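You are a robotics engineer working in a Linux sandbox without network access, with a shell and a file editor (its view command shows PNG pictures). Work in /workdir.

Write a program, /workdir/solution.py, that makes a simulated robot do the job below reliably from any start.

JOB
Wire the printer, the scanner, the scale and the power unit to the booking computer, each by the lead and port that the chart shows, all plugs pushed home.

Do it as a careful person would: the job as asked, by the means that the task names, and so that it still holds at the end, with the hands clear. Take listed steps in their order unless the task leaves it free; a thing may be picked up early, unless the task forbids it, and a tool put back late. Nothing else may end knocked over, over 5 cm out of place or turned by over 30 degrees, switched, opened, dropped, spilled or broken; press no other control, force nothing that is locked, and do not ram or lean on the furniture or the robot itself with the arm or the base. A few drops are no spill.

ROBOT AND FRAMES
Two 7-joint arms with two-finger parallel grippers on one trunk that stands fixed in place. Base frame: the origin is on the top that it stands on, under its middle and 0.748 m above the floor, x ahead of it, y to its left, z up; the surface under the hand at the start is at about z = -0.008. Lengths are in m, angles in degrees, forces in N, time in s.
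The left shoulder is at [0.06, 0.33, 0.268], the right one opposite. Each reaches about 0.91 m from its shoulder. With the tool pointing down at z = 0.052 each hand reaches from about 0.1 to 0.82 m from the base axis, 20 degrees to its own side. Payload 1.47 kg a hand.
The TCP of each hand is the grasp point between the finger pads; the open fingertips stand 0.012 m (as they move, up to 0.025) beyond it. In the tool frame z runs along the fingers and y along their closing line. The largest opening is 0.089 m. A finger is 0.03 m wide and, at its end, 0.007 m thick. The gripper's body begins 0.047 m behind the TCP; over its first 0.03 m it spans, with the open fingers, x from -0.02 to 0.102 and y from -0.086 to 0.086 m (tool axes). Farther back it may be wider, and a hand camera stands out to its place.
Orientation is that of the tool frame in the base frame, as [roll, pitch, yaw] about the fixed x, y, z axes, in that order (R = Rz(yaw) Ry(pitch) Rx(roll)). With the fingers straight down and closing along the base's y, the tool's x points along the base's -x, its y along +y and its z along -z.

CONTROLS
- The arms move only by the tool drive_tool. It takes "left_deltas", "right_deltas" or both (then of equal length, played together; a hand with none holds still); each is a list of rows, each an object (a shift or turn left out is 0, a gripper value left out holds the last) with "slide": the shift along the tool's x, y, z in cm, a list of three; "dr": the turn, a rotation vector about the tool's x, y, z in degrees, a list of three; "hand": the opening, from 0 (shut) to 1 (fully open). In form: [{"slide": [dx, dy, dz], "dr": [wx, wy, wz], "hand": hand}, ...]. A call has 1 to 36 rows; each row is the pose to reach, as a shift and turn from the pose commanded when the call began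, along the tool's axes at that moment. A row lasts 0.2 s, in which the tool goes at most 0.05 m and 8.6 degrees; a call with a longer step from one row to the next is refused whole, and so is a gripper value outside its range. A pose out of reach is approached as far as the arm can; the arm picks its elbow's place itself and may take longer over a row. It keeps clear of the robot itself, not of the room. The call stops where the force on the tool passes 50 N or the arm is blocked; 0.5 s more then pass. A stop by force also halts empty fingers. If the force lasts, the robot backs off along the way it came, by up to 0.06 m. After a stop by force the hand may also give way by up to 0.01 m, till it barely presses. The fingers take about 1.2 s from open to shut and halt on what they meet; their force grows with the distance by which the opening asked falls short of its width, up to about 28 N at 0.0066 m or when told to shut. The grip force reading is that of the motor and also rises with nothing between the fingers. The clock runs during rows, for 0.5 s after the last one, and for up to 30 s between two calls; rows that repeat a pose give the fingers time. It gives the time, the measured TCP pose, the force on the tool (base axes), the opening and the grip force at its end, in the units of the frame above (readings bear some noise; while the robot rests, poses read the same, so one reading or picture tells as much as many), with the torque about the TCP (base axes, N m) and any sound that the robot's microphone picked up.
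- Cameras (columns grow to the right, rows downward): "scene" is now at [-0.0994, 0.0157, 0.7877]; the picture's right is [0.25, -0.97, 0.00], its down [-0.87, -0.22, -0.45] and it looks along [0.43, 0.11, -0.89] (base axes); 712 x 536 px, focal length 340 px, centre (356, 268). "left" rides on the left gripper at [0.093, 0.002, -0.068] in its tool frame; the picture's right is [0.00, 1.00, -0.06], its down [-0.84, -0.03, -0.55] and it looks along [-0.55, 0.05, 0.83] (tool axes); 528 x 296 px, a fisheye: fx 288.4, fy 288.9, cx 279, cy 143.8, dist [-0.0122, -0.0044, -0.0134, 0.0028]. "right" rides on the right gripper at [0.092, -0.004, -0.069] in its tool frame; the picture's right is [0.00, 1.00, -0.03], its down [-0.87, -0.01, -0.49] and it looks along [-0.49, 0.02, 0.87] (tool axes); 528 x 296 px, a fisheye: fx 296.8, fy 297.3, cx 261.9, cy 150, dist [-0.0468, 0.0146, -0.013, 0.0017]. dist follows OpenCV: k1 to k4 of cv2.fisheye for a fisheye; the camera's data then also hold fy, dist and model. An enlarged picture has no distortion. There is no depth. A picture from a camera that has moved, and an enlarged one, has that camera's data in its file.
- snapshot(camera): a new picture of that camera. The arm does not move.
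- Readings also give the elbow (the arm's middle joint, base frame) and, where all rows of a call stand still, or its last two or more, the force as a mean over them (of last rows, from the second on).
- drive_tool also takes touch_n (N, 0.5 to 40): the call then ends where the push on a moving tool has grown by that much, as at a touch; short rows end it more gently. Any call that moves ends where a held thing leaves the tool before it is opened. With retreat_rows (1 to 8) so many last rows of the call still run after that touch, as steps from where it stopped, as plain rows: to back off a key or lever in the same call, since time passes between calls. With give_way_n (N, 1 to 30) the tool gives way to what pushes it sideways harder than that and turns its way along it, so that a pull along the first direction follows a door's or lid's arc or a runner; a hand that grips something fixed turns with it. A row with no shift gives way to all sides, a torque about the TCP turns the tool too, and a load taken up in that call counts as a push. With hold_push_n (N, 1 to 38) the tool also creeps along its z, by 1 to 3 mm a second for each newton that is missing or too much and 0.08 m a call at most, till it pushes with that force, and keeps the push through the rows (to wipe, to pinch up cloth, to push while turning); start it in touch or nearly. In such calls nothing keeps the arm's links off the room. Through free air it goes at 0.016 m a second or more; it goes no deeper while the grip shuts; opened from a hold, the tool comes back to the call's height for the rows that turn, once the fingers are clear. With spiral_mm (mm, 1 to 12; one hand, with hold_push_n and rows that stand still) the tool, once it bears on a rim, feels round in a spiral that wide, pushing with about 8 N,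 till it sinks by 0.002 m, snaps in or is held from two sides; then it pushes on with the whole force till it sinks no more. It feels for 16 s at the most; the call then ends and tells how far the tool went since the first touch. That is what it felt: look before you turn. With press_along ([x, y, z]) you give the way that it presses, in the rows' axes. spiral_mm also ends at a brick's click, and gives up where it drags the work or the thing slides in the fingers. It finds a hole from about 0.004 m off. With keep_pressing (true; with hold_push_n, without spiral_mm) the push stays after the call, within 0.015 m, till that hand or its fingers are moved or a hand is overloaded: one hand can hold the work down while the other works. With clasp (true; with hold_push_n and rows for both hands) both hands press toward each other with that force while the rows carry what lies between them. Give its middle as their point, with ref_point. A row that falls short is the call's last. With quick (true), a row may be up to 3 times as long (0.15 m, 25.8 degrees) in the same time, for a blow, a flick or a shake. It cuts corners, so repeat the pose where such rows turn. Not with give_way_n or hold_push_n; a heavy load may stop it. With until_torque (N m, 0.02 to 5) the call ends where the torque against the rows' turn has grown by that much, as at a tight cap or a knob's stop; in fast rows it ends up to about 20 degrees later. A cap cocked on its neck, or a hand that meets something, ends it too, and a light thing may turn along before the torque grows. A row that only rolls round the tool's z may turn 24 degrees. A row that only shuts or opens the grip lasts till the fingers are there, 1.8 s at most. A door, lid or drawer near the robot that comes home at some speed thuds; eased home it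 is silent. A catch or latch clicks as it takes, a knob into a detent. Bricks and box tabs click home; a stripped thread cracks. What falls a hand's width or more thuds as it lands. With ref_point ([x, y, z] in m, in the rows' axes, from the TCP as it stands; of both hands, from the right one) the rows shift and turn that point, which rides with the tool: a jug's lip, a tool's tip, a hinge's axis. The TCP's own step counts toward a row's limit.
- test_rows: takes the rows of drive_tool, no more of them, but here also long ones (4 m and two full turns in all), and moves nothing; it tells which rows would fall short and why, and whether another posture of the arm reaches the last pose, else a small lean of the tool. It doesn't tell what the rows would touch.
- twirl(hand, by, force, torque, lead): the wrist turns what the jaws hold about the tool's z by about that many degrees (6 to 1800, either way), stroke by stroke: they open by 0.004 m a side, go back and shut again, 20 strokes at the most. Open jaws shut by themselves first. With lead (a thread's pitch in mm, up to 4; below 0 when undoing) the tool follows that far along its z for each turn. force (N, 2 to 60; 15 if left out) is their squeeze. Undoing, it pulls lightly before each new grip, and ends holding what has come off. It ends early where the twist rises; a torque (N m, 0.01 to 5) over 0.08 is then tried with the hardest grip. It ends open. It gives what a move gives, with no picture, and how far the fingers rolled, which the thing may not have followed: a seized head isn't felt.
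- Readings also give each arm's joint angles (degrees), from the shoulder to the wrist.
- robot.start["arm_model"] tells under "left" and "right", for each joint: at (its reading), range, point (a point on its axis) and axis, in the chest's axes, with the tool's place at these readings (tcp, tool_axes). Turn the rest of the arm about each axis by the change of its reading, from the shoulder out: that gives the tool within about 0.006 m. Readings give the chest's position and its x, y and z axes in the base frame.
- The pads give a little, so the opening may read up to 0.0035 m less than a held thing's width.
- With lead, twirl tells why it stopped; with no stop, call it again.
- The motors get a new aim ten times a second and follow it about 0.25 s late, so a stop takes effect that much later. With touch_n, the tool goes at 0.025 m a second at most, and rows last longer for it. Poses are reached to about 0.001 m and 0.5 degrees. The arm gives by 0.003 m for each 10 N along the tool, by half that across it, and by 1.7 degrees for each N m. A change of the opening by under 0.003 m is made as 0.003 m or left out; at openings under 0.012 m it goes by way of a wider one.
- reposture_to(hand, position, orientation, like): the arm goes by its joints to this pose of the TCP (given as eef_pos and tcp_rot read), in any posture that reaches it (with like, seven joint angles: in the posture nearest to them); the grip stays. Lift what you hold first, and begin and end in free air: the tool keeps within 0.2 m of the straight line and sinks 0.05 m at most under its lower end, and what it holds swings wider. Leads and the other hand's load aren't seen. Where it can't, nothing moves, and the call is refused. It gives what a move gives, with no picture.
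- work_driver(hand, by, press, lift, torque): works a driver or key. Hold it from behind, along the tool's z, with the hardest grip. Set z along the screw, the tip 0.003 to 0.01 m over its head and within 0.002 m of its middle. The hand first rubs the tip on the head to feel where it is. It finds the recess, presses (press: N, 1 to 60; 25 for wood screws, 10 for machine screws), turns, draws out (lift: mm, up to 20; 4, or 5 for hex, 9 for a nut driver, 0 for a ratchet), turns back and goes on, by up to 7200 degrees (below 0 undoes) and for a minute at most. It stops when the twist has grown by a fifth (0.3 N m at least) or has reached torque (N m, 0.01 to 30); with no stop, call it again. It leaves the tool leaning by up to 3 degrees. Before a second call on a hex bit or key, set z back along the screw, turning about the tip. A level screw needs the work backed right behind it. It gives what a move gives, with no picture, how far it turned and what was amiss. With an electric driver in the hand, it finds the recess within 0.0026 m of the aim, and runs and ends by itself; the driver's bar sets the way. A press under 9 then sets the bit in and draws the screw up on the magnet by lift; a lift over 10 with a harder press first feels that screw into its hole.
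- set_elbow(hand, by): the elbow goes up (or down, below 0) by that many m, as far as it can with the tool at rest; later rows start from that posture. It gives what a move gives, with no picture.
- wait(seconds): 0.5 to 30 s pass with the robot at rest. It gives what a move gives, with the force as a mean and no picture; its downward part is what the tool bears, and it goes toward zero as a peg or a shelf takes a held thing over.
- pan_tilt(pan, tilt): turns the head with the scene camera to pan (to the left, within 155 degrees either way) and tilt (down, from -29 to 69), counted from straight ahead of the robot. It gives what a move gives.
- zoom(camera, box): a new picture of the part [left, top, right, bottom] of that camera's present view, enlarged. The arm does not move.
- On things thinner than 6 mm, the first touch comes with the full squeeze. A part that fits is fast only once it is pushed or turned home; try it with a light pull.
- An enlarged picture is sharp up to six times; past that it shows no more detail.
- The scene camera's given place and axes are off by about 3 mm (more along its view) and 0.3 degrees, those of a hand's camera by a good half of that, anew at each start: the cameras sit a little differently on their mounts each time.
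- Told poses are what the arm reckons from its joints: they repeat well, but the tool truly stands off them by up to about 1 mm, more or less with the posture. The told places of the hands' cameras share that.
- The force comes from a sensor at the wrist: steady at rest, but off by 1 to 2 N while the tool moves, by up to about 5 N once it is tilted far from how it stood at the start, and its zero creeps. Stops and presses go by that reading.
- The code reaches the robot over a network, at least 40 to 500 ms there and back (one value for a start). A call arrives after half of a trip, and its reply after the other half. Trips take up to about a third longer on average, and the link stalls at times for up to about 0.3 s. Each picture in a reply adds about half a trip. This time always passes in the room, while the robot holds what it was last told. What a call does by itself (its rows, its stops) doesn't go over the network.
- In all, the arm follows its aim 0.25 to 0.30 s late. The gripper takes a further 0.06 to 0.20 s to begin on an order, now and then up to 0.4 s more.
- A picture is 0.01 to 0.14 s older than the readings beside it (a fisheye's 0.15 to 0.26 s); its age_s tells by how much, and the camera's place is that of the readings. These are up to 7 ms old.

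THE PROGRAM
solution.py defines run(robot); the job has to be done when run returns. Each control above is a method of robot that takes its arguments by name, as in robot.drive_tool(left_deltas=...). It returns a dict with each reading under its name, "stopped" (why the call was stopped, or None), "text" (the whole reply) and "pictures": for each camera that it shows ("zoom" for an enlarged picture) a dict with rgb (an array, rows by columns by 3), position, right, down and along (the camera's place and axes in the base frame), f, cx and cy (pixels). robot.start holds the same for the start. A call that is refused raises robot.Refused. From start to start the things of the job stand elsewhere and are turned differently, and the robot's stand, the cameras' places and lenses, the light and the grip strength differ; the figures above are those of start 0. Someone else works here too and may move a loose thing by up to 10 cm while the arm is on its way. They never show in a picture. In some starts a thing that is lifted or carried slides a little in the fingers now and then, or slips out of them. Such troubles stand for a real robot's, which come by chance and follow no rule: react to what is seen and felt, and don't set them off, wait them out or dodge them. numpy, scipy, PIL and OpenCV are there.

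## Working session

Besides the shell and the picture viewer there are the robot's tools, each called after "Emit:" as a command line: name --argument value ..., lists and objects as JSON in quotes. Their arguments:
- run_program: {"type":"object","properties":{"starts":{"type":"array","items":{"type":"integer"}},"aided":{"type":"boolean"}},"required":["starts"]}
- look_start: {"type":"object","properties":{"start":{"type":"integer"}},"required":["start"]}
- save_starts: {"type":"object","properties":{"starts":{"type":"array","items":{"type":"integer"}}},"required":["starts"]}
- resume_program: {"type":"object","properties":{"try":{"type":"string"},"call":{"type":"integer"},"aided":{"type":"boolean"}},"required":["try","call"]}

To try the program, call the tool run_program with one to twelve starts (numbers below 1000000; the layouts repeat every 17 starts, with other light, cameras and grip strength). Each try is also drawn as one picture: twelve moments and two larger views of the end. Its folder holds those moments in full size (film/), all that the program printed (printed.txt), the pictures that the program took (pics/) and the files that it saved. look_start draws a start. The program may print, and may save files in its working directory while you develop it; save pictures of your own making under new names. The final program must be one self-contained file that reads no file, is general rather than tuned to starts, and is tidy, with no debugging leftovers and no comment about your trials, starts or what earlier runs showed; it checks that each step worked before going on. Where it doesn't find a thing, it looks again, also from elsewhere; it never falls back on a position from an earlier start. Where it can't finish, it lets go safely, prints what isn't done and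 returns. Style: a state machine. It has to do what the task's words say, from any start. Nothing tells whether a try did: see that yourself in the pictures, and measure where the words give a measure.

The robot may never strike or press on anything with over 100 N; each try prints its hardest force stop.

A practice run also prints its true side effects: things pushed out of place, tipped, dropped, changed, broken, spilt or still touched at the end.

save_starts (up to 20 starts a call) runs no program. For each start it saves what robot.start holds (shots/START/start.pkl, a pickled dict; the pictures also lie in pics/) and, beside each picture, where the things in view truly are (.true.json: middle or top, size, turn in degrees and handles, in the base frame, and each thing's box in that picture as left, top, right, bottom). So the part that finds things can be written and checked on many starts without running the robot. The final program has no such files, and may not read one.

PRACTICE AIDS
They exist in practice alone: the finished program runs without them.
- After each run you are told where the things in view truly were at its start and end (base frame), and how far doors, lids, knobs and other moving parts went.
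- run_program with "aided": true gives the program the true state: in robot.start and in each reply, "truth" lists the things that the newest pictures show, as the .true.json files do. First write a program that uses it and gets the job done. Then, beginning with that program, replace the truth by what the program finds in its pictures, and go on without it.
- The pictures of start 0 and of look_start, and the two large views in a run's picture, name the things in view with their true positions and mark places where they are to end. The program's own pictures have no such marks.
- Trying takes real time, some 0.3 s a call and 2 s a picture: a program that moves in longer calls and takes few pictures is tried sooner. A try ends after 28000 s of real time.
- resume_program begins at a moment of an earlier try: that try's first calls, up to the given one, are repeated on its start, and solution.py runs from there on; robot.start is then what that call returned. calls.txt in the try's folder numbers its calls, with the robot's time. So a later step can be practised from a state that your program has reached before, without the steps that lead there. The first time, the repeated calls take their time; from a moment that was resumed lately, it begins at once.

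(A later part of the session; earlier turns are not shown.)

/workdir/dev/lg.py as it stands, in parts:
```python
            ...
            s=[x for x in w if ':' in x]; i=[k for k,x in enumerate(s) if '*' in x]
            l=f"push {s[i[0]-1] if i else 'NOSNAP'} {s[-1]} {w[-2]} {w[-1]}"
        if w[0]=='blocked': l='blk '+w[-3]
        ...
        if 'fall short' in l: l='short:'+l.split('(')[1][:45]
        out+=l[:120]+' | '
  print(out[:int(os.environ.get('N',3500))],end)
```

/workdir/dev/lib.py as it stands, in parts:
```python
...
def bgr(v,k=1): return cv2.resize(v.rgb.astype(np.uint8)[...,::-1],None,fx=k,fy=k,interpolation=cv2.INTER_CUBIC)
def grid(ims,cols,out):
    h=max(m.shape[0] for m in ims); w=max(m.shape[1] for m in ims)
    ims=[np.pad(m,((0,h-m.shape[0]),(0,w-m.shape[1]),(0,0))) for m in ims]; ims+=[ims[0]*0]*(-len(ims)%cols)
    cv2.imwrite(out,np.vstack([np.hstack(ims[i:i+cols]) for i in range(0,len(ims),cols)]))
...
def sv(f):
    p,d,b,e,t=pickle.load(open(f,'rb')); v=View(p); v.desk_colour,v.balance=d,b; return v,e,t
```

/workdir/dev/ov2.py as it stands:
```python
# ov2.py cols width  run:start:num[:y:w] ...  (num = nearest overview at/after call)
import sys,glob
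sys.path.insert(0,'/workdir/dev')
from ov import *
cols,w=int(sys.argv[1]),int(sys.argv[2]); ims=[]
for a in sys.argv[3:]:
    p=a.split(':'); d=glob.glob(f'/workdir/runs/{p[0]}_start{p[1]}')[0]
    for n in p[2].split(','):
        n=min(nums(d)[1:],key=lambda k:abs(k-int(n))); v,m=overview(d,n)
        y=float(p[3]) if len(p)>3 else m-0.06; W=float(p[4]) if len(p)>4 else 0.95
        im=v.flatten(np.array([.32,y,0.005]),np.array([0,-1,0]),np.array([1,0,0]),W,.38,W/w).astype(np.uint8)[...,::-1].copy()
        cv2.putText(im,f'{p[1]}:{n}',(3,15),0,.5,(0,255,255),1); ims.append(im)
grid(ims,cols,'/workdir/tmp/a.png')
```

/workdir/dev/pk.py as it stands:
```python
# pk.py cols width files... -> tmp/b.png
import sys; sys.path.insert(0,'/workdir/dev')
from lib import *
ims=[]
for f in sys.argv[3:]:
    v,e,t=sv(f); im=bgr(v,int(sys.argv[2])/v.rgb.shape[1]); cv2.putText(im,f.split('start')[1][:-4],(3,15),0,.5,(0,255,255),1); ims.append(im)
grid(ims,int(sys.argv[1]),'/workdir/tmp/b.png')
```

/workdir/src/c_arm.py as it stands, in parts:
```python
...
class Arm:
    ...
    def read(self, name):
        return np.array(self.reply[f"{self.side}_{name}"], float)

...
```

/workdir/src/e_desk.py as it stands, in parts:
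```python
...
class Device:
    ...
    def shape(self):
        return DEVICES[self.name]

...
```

```bash
cd /workdir && python - <<'E'
s=open('dev/lg.py').read()
s=s.replace("""            l=f"push {s[i[0]-1] if i else 'NOSNAP'} {s[-1]} {w[-2]} {w[-1]}\"""","""            l=f"push {s[i[0]-1] if i else 'NOSNAP'} {s[-1]} {w[-2]} {w[-1]}"
            if not V and i and abs(float(s[-1].split(':')[0])-dict(W=9,O=9,Y=13,B=10)[last[0]])<1.2: l='ok'""")
s=s.replace("        out+=l[:120]","        if w[0]=='!!!': l='!'+l.split(': ',1)[-1].replace('the ','')[:70]\n        if w[0]=='refused': l='ref'\n        out+=l[:120]")
open('dev/lg.py','w').write(s)
E
python dev/lg.py 019 17,20,21,24; python dev/ov.py 019 21
```

```text
== 17 (layout 0) L0 R0  29 COMPUTE: L0  76 SCALE: R0  104 SCANNER: LIFT L0 L1  146 PRINTER: LIFT L0 L0  188 POWER U: LIFT R0 R0 
239 Y>SCALE: R0 plug 0.6 [-3 -3] 0 T[2.5 -0.1 -0.1] 0.5 90 | out 8.0 | ok | 
298 O>SCANN: L2 ok | 
353 B>POWER: L0 ok | 
412 W>PRINT: SEARCH L0 search 0.31 [(0.31, [0.21, 0.52])] | L2f ok | 
479 Y>COMPU: SHIFT R0 hold 42 (180, -14) jam [-170 -90] 31 | ahead 0.0 tips 5.1 | gap 0.0189 | gap 0.0189 | 
507 W>COMPU: R1 plug 0.27 [-5 -3] 0 T[2.6 0.5 -0.6] 0.6 90 | ahead None tips 4.7 | ok | 
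564 O>COMPU: R0 ok | 
621 Y>COMPU: L0 ok | 
679 B>COMPU: L1 ok | !!!! All plugs are home. |  734 t1082
== 20 (layout 3) L0 R1  30 COMPUTE: R0 look [10.6 -1.3] -1.1 | port 0.95 [0 2.2 -2.2] |  89 SCALE: R0 port 0.98 [0 -2.6 -2.2] |  115 SCANNER: L1 look [11.1 1.4] -0.4 |  138 PRINTER: LIFT L0 look [11.3 1.3] -0.4 | L0  180 POWER U: R0 look [9.7 -2.1] -0.6 | 
208 Y>SCALE: SHIFT L0 hold 38 (180, 14) [-150 -0] -61 | ahead 0.0 tips 5.1 | gap 0.0189 | gap 0.0189 | 
236 B>POWER: R1 ok | 
288 W>PRINT: L4f ok | 
350 O>SCANN: SEARCH L0 search 0.34 [(0.47, [0.21, 0.36])] | L3f ahead 0.0 tips 2.8 | ok | 
417 Y>SCALE: R0 plug 0.61 [-1 9] -1 T[2.8 0.2 -0.8] 0.1 90 | ahead None tips 4.6 | ok | 
474 Y>COMPU: SHIFT R0 hold 43 (180, -14) jam [-100 -70] 23 | ahead 0.0 tips 5.2 | gap 0.0189 | gap 0.0189 | 
501 B>COMPU: L0 ahead None tips 4.5 | ok | 
557 W>COMPU: R0 ok | 
615 Y>COMPU: R0 ahead None tips 5.8 | ok | 
674 O>COMPU: R0 plug 0.58 [-0 9] -1 T[2.6 -0.5 -0.3] 0.2 90 | ok | !!!! All plugs are home. |  730 t1285
== 21 (layout 4) L0 R1  30 COMPUTE: L0  83 SCALE: R0 look [-10.6 -0.2] 1.0 |  103 SCANNER: L0  125 PRINTER: LIFT L0 L1  166 POWER U: LIFT R0 R1 
217 Y>SCALE: R1 plug 0.6 [-1 -6] 0 T[2.7 0.1 -0.8] 0.5 90 | ok | 
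276 O>SCANN: L0 ok | 
331 B>POWER: R2 ok | 
385 W>PRINT: L3f ok | 
447 O>COMPU: SHIFT R0 plug 0.6 [1 -6] 1 T[2.7 0.7 -1.3] -0.7 90 | hold 43 (0, 10) jam [-170 -0] -79 | ahead 0.0 tips 3.6 | gap 0.0191 | gap 0.0191 | 
475 B>COMPU: L0 plug 0.33 [-4 8] 0 T[-0.8 -0.5 2.7] -5.7 95 | ahead 30 tips 1.4 | gap 0.0189 | !plug is not squarely in fingers | 
498 B>COMPU: SEARCH L0 search 0.01 [(0.29, [0.3, -0.02])] | R0 search -0.28 [(0.18, [0.3, -0.37]), (0.16, [0.28, -0.32])] | R0 search -0.52 [] | REEL R0 reel [0.301 -0.017 -0] [-0.012 -0.057 0] | cord gap 0.0076 | !cord is not in fingers | 
531 W>COMPU: R0 ok | 
588 Y>COMPU: L0 ahead None tips 5.5 | ok | 
647 O>COMPU: SEARCH L0 search -0.14 [] | R0 search 0.03 [] | L0 search 0.27 [] | REEL R0 reel [0.31 -0.086 -0] [-0.015 0.087 0] | cord gap 0.0032 | 
687 O>COMPU: R0 plug 0.43 [9 -8] 18 T[-2.3 1.2 9.7] 144.4 63 | ahead None tips 5.0 | gap 0.0113 | !plug is not squarely in fingers | 
722 B>COMPU: REEL R2 reel [0.265 -0.152 -0] [0.051 -0.213 0] | cord gap 0.0053 | 737 STOP ft the tool; the comma | !right arm was stopped: stopped in row 22 (right hand): held thing left | moved COMPUTER [-95.4 -28.2 0] 32.3 |  749 COMPUTE: L0 look [-9 2.2] -0.0 | moved SCANNER [-0.2 4.3 0] 0.5 |  817 COMPUTE: R0 look [-9.6 -1.7] 0.6 | 
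870 O>COMPU: REEL R0 reel [0.28 -0.035 -0] [-0.009 0.102 0] | cord gap 0.0039 | 885 STOP ft the tool; the comma | !right arm was stopped: stopped in row 9 (right hand): held thing left  | moved POWER UNIT [-6.9 2.9 0] -8.1 | 
897 B>COMPU: SEARCH R0 search 0.01 [(0.17, [0.27, 0.01]), (0.16, [0.26, -0.23])] | REEL L0 reel [0.277 -0.173 -0] [0.018 -0.171 0] | cord gap 0.0037 | DRAG 3 [4.5 15.1 2.1] | moved COMPUTER [-46.3 -55 0] 24.8 |  929 COMPUTE: L0 look [-9 1.2] 0.0 |  972 COMPUTE: L0 look [-9.1 -1.8] -0.2 | 
1027 O>COMPU: REEL R0 reel [0.298 -0.071 -0] [-0.003 0.084 0] | cord gap 0.0032 | 
1052 O>COMPU: R0 plug 0.47 [-8 -0] -1 T[1.1 0.9 5.7] -1.0 64 | blk 0.1:10 | blk 2.1:22 | blk 0.2:10 | blk 1.0:13 | blk 0.3:9 | blk 2.4:24 | blk 0.2:13 | blk 2.3:25 | !plug does not go into its port | 
1188 B>COMPU: L0 ahead None tips 5.7 | ok | 
1245 O>COMPU: L0 plug 0.47 [-7 3] -9 T[-0.6 0.4 6.7] -1.1 65 | gap 0.0196 | gap 0.0191 | gap 0.0191 | !plug is not squarely in fingers | 
1274 O>COMPU: R0 plug 0.49 [-8 3] -9 T[1.1 0.6 6.7] -1.1 64 | gap 0.0189 | gap 0.0189 | gap 0.0189 | out 2.2 | blk 0.3:10 | blk 2.0:22 | blk 0.4:9 | blk 0.7:12 | blk 0.4:11 | blk 2.1:23 | blk 0.1:11 | blk 2.1:24 | !plug does not go into its port | 
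1407 O>COMPU: L0 plug 0.47 [-7 2] -9 T[-0.4 1.2 6.7] -1.0 65 | gap 0.0191 | gap 0.0191 | gap 0.0191 | !plug is not squarely in fingers | !ORANGE lead at COMPUTER. |  1429 t2585
== 24 (layout 7) L0 R0  29 COMPUTE: R1  80 SCALE: R0  99 SCANNER: L0  123 PRINTER: R0  144 POWER U: LIFT R0 R0 
194 B>POWER: SHIFT R0 hold 23 (180, 25) [-100 0] -89 | ahead 0.0 tips 7.9 | gap 0.0148 | gap 0.0148 | 
222 O>SCANN: L0 ok | 
282 B>POWER: SHIFT R0 hold 98 (180, 0) [-140 40] -36 | 
310 W>PRINT: L0 ahead -9 tips 1.2 | ok | 
370 Y>SCALE: R2f ahead None tips 12.4 | !fingers do not get down beside plug | moved SCANNER [0.7 -0.4 0] 1.8 | 
397 B>POWER: R3f ok | 
460 Y>SCALE: REEL !neither YELLOW plug nor its cord can be got at | 
465 Y>SCALE: R2f ok | 
530 O>COMPU: SHIFT R2f hold 56 (0, 0) [-100 90] -40 | ahead None tips 13.9 | !fingers do not get down beside plug | 
557 B>COMPU: SHIFT R2f hold 29 (180, -20) [-170 -90] 70 | ahead 9 tips 6.6 | gap 0.0148 | gap 0.0144 | 
595 O>COMPU: REEL L0 short:row 1: the arm would meet the other arm; shor | L0 reel [0.262 -0.21 -0.002] [0.021 0.003 0] | cord gap 0.0 | !cord is not in fingers | 
618 W>COMPU: SEARCH R0 search -0.26 [] | R0 search -0.46 [(0.47, [0.14, -0.47])] | R2f ok | 
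688 B>COMPU: R0 ok | 
742 Y>COMPU: SEARCH R0 search -0.6 [(0.37, [0.19, -0.48])] | R3f ok | 
811 O>COMPU: R2f ok | !!!! All plugs are home. |  877 t1341
[0, 4, 35, 251, 314, 372, 428, 492, 521, 544, 578, 636, 696, 737, 773, 800, 869, 923, 950, 982, 1025, 1081, 1106, 1244, 1301, 1330, 1464]
```

```bash
cd /workdir && python dev/ov2.py 3 520 019:21:492,521,544,696,773,1106:-0.04:0.65 && python dev/pk.py 6 260 runs/019_start21/04[789]*{plug,held}.pkl runs/019_start21/0{69,70}*{plug,held}.pkl runs/019_start21/10[56]*{plug,held}.pkl && cat > dev/vs.py <<'E'
import cv2,numpy as np
a,b=cv2.imread('/workdir/tmp/a.png'),cv2.imread('/workdir/tmp/b.png'); w=max(a.shape[1],b.shape[1])
cv2.imwrite('/workdir/tmp/a.png',np.vstack([np.pad(m,((0,0),(0,w-m.shape[1]),(0,0))) for m in(a,b)]))
E
python dev/vs.py
```

```text
Traceback (most recent call last):
  File "/workdir/dev/pk.py", line 6, in <module>
    v,e,t=sv(f); im=bgr(v,int(sys.argv[2])/v.rgb.shape[1]); cv2.putText(im,f.split('start')[1][:-4],(3,15),0,.5,(0,255,255),1); ims.append(im)
          ~~^^^
  File "/workdir/dev/lib.py", line 29, in sv
    p,d,b,e,t=pickle.load(open(f,'rb')); v=View(p); v.desk_colour,v.balance=d,b; return v,e,t
                          ~~~~^^^^^^^^
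FileNotFoundError: [Errno 2] No such file or directory: 'runs/019_start21/069*held.pkl'
python3.13: can't open file '/workdir/dev/vs.py': [Errno 2] No such file or directory
```

```bash
cd /workdir && cat > dev/pk.py <<'E'
# pk.py cols width run:start:from-to ... -> tmp/b.png
import sys; sys.path.insert(0,'/workdir/dev')
from lib import *
ims=[]
for a in sys.argv[3:]:
  r,s,rs=a.split(':')
  for rg in rs.split(','):
    lo,hi=map(int,rg.split('-'))
    for f in sorted(glob.glob(f'/workdir/runs/{r}_start{s}/*.pkl')):
      if lo<=int(f.split('/')[-1][:4])<=hi:
        v,e,t=sv(f); im=bgr(v,int(sys.argv[2])/v.rgb.shape[1]); cv2.putText(im,f.split('start')[1][:-4],(3,15),0,.5,(0,255,255),1); ims.append(im)
grid(ims,int(sys.argv[1]),'/workdir/tmp/b.png')
E
cat > dev/vs.py <<'E'
import cv2,numpy as np
a,b=cv2.imread('/workdir/tmp/a.png'),cv2.imread('/workdir/tmp/b.png'); w=max(a.shape[1],b.shape[1])
cv2.imwrite('/workdir/tmp/a.png',np.vstack([np.pad(m,((0,0),(0,w-m.shape[1]),(0,0))) for m in(a,b)]))
E
python dev/pk.py 6 260 019:21:475-497,687-710,1052-1066 && python dev/vs.py
```

```text
(no output)
```

View /workdir/tmp/a.png

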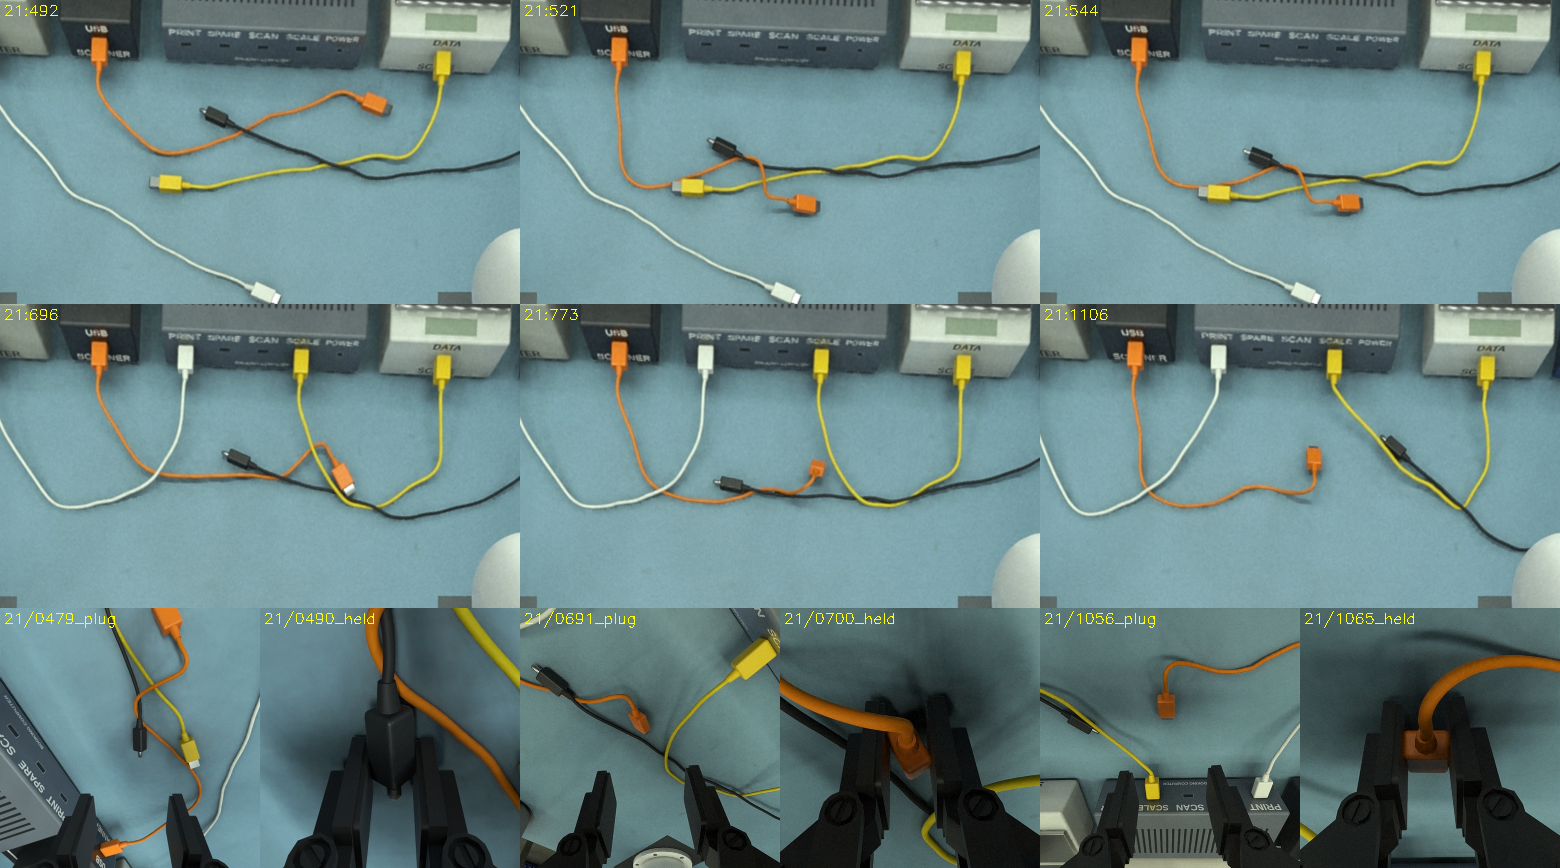

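```bash
cd /workdir && python dev/ov.py 019 24 && python dev/ov2.py 3 520 019:24:410,570,640:-0.44:0.75 && python dev/pk.py 6 260 019:24:370-380,530-540,595-610 019:20:417-423,501-507,615-621 && python dev/vs.py
```

```text
[0, 4, 33, 225, 255, 319, 348, 411, 439, 504, 509, 576, 604, 643, 666, 737, 792, 862, 929]
```

```bash
cd /workdir && wc -l src/*.py && cat src/a_head.py src/e_desk.py
```

```text
   86 src/a_head.py
  436 src/b_vision.py
  263 src/c_arm.py
   64 src/d_cameras.py
   39 src/dbg.py
  267 src/e_desk.py
  504 src/f_job.py
   19 src/t_common.py
 1678 total
"""Wires the printer, scanner, scale and power unit to the booking computer as the chart shows."""
import itertools
from contextlib import suppress
from dataclasses import dataclass, replace
from functools import cached_property, lru_cache

import cv2
import numpy as np
from PIL import Image, ImageDraw, ImageFont
from scipy.optimize import linear_sum_assignment, minimize
from scipy.sparse.csgraph import dijkstra, minimum_spanning_tree
from scipy.spatial.transform import Rotation

# ---------------------------------------------------------------- geometry

UP = np.array([0.0, 0.0, 1.0])
FINGERS_DOWN = np.diag([-1.0, 1.0, -1.0])


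class StepFailed(Exception):
    """A step did not have the effect that it should have."""


def turn(axis, degrees):
    c, s = np.cos(np.radians(degrees)), np.sin(np.radians(degrees))
    i, j = {"x": (1, 2), "y": (2, 0), "z": (0, 1)}[axis]
    matrix = np.eye(3)
    matrix[i, i], matrix[i, j], matrix[j, i], matrix[j, j] = c, -s, s, c
    return matrix


def tool(heading, lean=0.0):
    """Tool axes with the fingers down and the hand's camera looking along the heading."""
    return turn("z", heading) @ turn("y", -lean) @ FINGERS_DOWN


def wrap(degrees):
    return (degrees + 180.0) % 360.0 - 180.0


def bearing(vector):
    return float(np.degrees(np.arctan2(vector[1], vector[0])))


def rotation_vector(matrix):
    return Rotation.from_matrix(matrix).as_rotvec(degrees=True)


def rotation_matrix(vector):
    return Rotation.from_rotvec(vector, degrees=True).as_matrix()


def poses_between(start, goal, step, turn_step):
    """Evenly spaced (position, axes) pairs after start, up to and with goal."""
    twist = rotation_vector(start[1].T @ goal[1])
    shift = goal[0] - start[0]
    count = int(np.ceil(max(np.linalg.norm(shift) / step, np.linalg.norm(twist) / turn_step, 1)))
    return [(start[0] + shift * k / count, start[1] @ rotation_matrix(twist * k / count))
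            for k in range(1, count + 1)]


@dataclass(eq=False)
class Place:
    """A level frame: x runs along the heading and y to its left."""
    origin: np.ndarray
    heading: float

    @property
    def axes(self):
        return turn("z", self.heading)

    def at(self, x=0.0, y=0.0, z=0.0):
        return self.origin + self.axes @ (x, y, z)

    def world(self, points):
        return self.origin + np.asarray(points) @ self.axes.T

    def local(self, points):
        return (np.asarray(points) - self.origin) @ self.axes

    def distance(self, point):
        return float(np.hypot(*(point - self.origin)[:2]))

    def moved(self, x=0.0, y=0.0, z=0.0, degrees=0.0):
        return Place(self.at(x, y, z), self.heading + degrees)

# ---------------------------------------------------------------- what is known about the desk

RAIL_HEIGHT = 0.05
BASE_RADIUS = 0.066
CARRYING_HEIGHT = 0.04
SLOTS = {"COMPUTER": 0.0, "SCALE": -0.22, "SCANNER": 0.1925, "PRINTER": 0.33, "POWER UNIT": -0.36}
# A plug's score in a picture: from FAINT on it may be there, from SURE on it is.
FAINT, SURE = 0.12, 0.3


@dataclass(eq=False)
class Device:
    """It is done when it stands against the rail, which takes the push of the plugs. seen is where the head saw it then."""
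    name: str
    place: Place = None
    seen: Place = None
    done: bool = False
    failures: float = 0

    @property
    def shape(self):
        return DEVICES[self.name]

    def has_moved(self, place):
        before, slack = (self.seen, 0.002) if self.seen else (self.place, 0.02)
        x, y, _ = np.abs(before.local(place.origin))
        swing = np.radians(abs(place.heading - before.heading)) * self.shape.blocks[0].half[1]
        return max(x + swing, y / 2) > slack


@dataclass(eq=False)
class Port:
    """It is done when its plug is home. side is 1 for the left one of a lead's two ports and -1 for the right one."""
    device: Device
    lead: Lead
    side: int
    label: str = None
    offset: float = 0.0
    partner: "Port" = None
    pushed: bool = False
    filled: bool = False
    awkward: bool = False
    failures: float = 0

    @property
    def done(self):
        return self.pushed and self.filled

    @property
    def place(self):
        return self.device.place.moved(FRONT, self.offset, PORT_HEIGHT)

    def looks_filled(self, view, device_place):
        neck = device_place.world(level_grid(FRONT - np.arange(0.02, 0.045, 0.002), [self.offset], PORT_HEIGHT + 0.003))
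        steps = np.arange(-4, 5) * 0.001
        return view.sample(view.likeness(self.lead.colour), neck + level_grid(steps, steps)[:, None]).mean(axis=1).max() > 0.58

    def turn_from(self, plug):
        """The plug's heading against the port's, counted the way round that puts no loop into the lead."""
        return 90 * self.side + wrap(plug.heading - self.place.heading - 90 * self.side)

    def way(self, plug, goal=None):
        """Places that take a plug over the other leads and clear of the devices to a goal, or else to just below the port."""
        port, lead = self.place, self.lead
        goal = goal or port.moved(-BODY / 2 - lead.tip - 0.014, 0, -0.010 - lead.height / 2)
        start, end = (*port.local(plug.origin), self.turn_from(plug)), (*port.local(goal.origin), goal.heading - port.heading)
        raised = np.array([start, end])
        raised[:, 2] = CARRYING_HEIGHT - PORT_HEIGHT
        across = np.linspace(*np.minimum(raised, (-0.1, np.inf, np.inf, np.inf)), 2 + int(abs(start[3] - end[3]) / 90))
        return [port.moved(*step) for step in (start, raised[0], *across, raised[1], end)]


class Desk:
    """Where the things are, and where there is room for a hand."""

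    def __init__(self, middle, bases):
        self.middle, self.bases = middle, np.array(bases)[:, :2]
        self.devices = {name: Device(name) for name in SLOTS}
        self.computer = self.devices["COMPUTER"]
        self.ports = []
        self.height = 0.0
        self.row = None
        self.view = None

    def ports_of(self, device):
        return [port for port in self.ports if port.device is device]

    def spots(self, near, far, pitch):
        return level_grid(np.arange(near, far, pitch), self.middle + np.arange(-0.75, 0.7, pitch), self.height)

    def depth(self, place):
        """How far a place lies in front of the row of devices."""
        return FRONT - self.row.local(place.origin)[0]

    # ------------------------------------------------------------ devices

    def update(self, view):
        """Finds the devices and their plugs in a new overview. One that has moved and still lacks a plug is seated anew."""
        self.view = view
        for device in self.devices.values():
            guess, ports = device.seen or device.place, self.ports_of(device)
            score, place = view.refine(device.shape, guess.moved(z=self.height - guess.origin[2])) if guess else (0, None)
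            if score < 0.22 or not device.done:
                place = view.best(device.shape, self.spots(0.24, 0.7, 0.01), np.arange(-84, 85, 12), 0.15, place)
            if not place:
                raise StepFailed(f"the {device.name} is not in sight")
            for port in ports:
                port.filled = port.looks_filled(view, place)
                TRACE("PORT", port.lead.colour, device.name, port.pushed, port.filled) if port.pushed != port.filled else None
            if not device.done or device.has_moved(place):
                TRACE("moved", device.name, ((device.seen or device.place).local(place.origin) * 1000).round(1), round(place.heading - (device.seen or device.place).heading, 1)) if device.done else None
                device.done = device.done and all(port.done for port in ports)
                device.place, device.seen = place, None
            if device.done:
                device.seen = device.seen or place

    def slot(self, device):
        if device.name == "POWER UNIT":
            return min(SLOTS[device.name], self.row.local(self.devices["SCALE"].place.origin)[1] - 0.135)
        return SLOTS[device.name]

    def far_from_slot(self, device):
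        if device is self.computer:
            return False
        (x, y, _), turned = self.row.local(device.place.origin), device.place.heading - self.row.heading
        slide, aside, askew = (0.1, 0.025, 20) if device.name == "SCALE" else (0.03, 0.015, 9)
        return not -slide < x < 0.03 or abs(y - self.slot(device)) > aside or abs(turned) > askew

    def way_to_slot(self, device):
        """Places for a device: up, clear of the rail for turning, square, along the rail, up to it and down."""
        (x, y, _), turned = self.row.local(device.place.origin), device.place.heading - self.row.heading
        behind = x > DEPTH / 2
        lift = 0.018 + RAIL_HEIGHT * behind
        swing = np.hypot(*device.shape.blocks[0].half[:2]) - DEPTH / 2 + 0.005
        free = x if behind else min(x, -swing * min(abs(turned) / 25, 1), -0.005)
        slot = self.slot(device)
        steps = [(x, y, 0, turned), (x, y, lift, turned), (free, y, lift, turned), (free, y, lift, 0),
                 (free, slot, lift, 0), (-0.005 - 0.005 * behind, slot, lift, 0), (-0.005, slot, 0, 0)]
        return [self.row.moved(*step) for step in steps]

    # ------------------------------------------------------------ leads

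    def lead_spots(self, view, lead, width):
        """Spots on the open desk where the lead's colour shows, at least so wide."""
        tops = self.spots(-0.05, 0.55, 0.003) + 0.6 * lead.height * UP
        tops = tops[view.shows(tops)]
        column, row = view.project(tops)
        tops = tops[cv2.erode(view.likeness(lead.colour), view.square(width))[row.astype(int), column.astype(int)] > 0.3]
        for device in self.devices.values():
            for block in self.solids(device):
                tops = tops[~block.hides(device.place.local(tops), device.place.local(view.eye))]
        return tops - 0.6 * lead.height * UP

    def loose_plugs(self, view, lead):
        """(score, place) for the lead's plugs that lie on the desk, the likeliest first."""
        spots = self.lead_spots(view, lead, 0.005)
        for port in self.ports:
            if port.filled and port.lead is lead:
                sight = port.place.at(-BODY / 2) - view.eye
                seeming = view.eye + sight * (self.height + lead.height / 2 - view.eye[2]) / sight[2]
                spots = spots[np.linalg.norm(spots - seeming, axis=1) > 0.035]
        return [(score, place) for score, place in view.find(lead.plug, spots, np.arange(-180, 180, 15), 5) if score > FAINT]

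    def plug_for(self, port, found):
        """(score, place) of the plug for this port, among those found: a lead's left end goes to its left port."""
        def outward(item):
            return port.side * self.row.axes[:, 1] @ (item[1].at(0.1) - (port.place.origin + port.partner.place.origin) / 2)

        if not port.partner.filled:
            both = len(found) > 1 and found[1][0] > SURE
            found = [max(found[:2], key=outward)] if both else [item for item in found if outward(item) > 0]
        return found[0] if found else (0.0, None)

    def cord_from(self, start, lead):
        """Places along the lead's cord, in their order from a point near one of its ends, as far as the head can follow it."""
        spots = self.lead_spots(self.view, lead, 0.0)
        spots = spots[self.row.local(spots)[:, 0] < FRONT - 0.025]
        pieces = sorted(self.view.candidates(lead.cord, spots, np.arange(-90, 90, 10), 40, 0.5),
                        key=lambda piece: piece.distance(start))
        if not pieces or pieces[0].distance(start) > 0.12:
            return []
        gaps = np.array([[piece.distance(other.origin) for other in pieces] for piece in pieces])
        lengths, before = dijkstra(minimum_spanning_tree(gaps * (gaps < 0.1)), False, 0, True)
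        chain = [np.nan_to_num(lengths, posinf=0.0).argmax()]
        while chain[0]:
            chain.insert(0, before[chain[0]])
        return [pieces[index] for index in chain]

    def cuts_off(self, port, other, place, margin):
        """Whether the lead from a port runs between the other port and a place, or passes it within the margin."""
        if not place or other.lead is port.lead or self.depth(place) > 0.16 + 2 * margin:
            return False
        bend = -port.side * np.interp(self.depth(place), (0.06, 0.16), (0.0, 0.05))
        crossing, end = other.side * other.place.local([port.place.at(y=bend), place.origin])[:, 1]
        return other.side * other.place.local(port.place.origin)[1] > 0 and crossing < end + margin

    def trapped(self, port, place):
        """Whether a plug that is brought back from this place would hook a lead that is already in."""
        return any(other.filled and other.partner.filled and self.cuts_off(other, port, place, 0.01) for other in self.ports)

    def in_a_jam(self, port, plugs):
        """Whether this plug and another lie so that either, once plugged in, would trap the other."""
        return any(self.cuts_off(port, other, place, 0.03) and self.cuts_off(other, port, plugs[port], 0.03)
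                   for other, place in plugs.items())

    def difficulty(self, port, plugs):
        """The outer ends go in before those at the computer, which draws the leads apart.

        Of each kind, plugs that have to be laid elsewhere come first, and those that would trap others last.
        """
        plug = plugs[port]
        cost = 0.4 * port.failures ** 2 + 8.0 * (port.device is self.computer) + 6.0 * (self.depth(plug) if plug else 0.25)
        if plug and (self.in_a_jam(port, plugs) or self.depth(plug) < 0.1 and not self.has_room(plug, port.lead)):
            return cost - 1.5
        return cost + 2.0 * sum(self.cuts_off(port, other, place, 0.03) for other, place in plugs.items())

    # ------------------------------------------------------------ room for the hand

    def solids(self, device):
        """The device's blocks and those of the plugs in it."""
        return device.shape.blocks + [Block((FRONT - 0.045, FRONT), span(port.lead.width, port.offset), span(0.012, PORT_HEIGHT), 0.0, None)
                                      for port in self.ports_of(device) if port.filled]

    def clearance(self, pose, gap, but=None):
        """The least distance from the hand to the devices, the plugs in them and the arms' bases."""
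        points = pose[0] + hand_outline(gap) @ pose[1].T
        near = [device for device in self.devices.values() if device is not but and device.place.distance(pose[0]) < 0.3]
        distances = [block.distance(device.place.local(points)).min() for device in near for block in self.solids(device)]
        return min(distances + [np.linalg.norm(points[:, None, :2] - self.bases, axis=2).min() - BASE_RADIUS])

    def has_room(self, plug, lead, hold=STRAIGHT):
        return self.clearance(hold.at(plug), lead.opening) > (0.002 if hold.tilt else 0.006)

    def holds_for(self, plug, lead):
        """The holds on a plug for which there is room. Near a device the hand tilts away, as far as the plug's height allows."""
        spread = lead.opening / 2 + FINGER_THICKNESS
        most = (lead.height - 0.0025) / (spread + lead.width / 2)
        for degrees in (0, 180):
            tilted = (Hold(degrees, np.degrees(np.arcsin(sine)), spread * abs(sine)) for sine in most * np.array([0.6, -0.6, 0.8, -0.8, 1, -1]))
            roomiest = max(tilted, key=lambda hold: min(self.clearance(hold.at(plug), lead.opening), 0.007))
            yield from [hold for hold in (Hold(degrees), roomiest) if self.has_room(plug, lead, hold)][:1]

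    def in_the_open(self, place):
        return self.depth(place) > 0.085 and np.linalg.norm(self.bases - place.origin[:2], axis=1).min() > 0.21

    def barest(self, places, own_colour=None):
        """The place with the most bare desk round it and behind it."""
        bare = np.maximum(self.view.likeness("desk"), self.view.likeness(own_colour or "desk"))
        patch = level_grid(np.arange(-0.09, 0.04, 0.002), np.arange(-0.036, 0.037, 0.002))
        weights = 1 / (0.01 + np.hypot(patch[:, 0] / 2, patch[:, 1]))
        return max(places, key=lambda place: self.view.sample(bare, place.world(patch)[None])[0] @ weights)

    def resting_place(self, port, degrees):
        """A bare place for a plug in front of its port, turned so far against it, and rather toward its lead's other end."""
        steps = level_grid(np.arange(-0.1, -0.171, -0.01), -port.side * np.arange(0.0, 0.091, 0.01), -PORT_HEIGHT)
        return self.barest([port.place.moved(*step, degrees) for step in steps], port.lead.colour)

    def landing(self, view, plug, lead, hold):
        """How far ahead of their hold on a plug the open fingers can come down between the leads, if anywhere."""
        own = [block.corners(0.0015) for block in lead.plug.blocks] + [lead.plug.blocks[1].corners(0.003) - (0.012, 0, 0)]
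        strands = view.without(view.strands(LEADS), [plug.world(corners) for corners in own])
        across = np.linspace(-1, 1, 23) * (lead.opening / 2 + 0.008)
        fingers = np.vstack([level_grid(np.arange(-0.022, 0.012, 0.002), across, z) for z in (0.003, 0.022)])
        offsets = sorted(np.arange(-7, 17) * 0.003, key=abs)
        TRACE("landing", "".join(str(min(int(view.sample(strands, plug.moved(x).world(fingers)[None]).mean() / 0.005), 9)) + "|" * int(x == 0) for x in sorted(offsets)))
        return next((offset for offset in offsets if view.sample(strands, plug.moved(offset).world(fingers)[None]).mean() < 0.005
                     and self.has_room(plug.moved(offset), lead, hold)), None)
```

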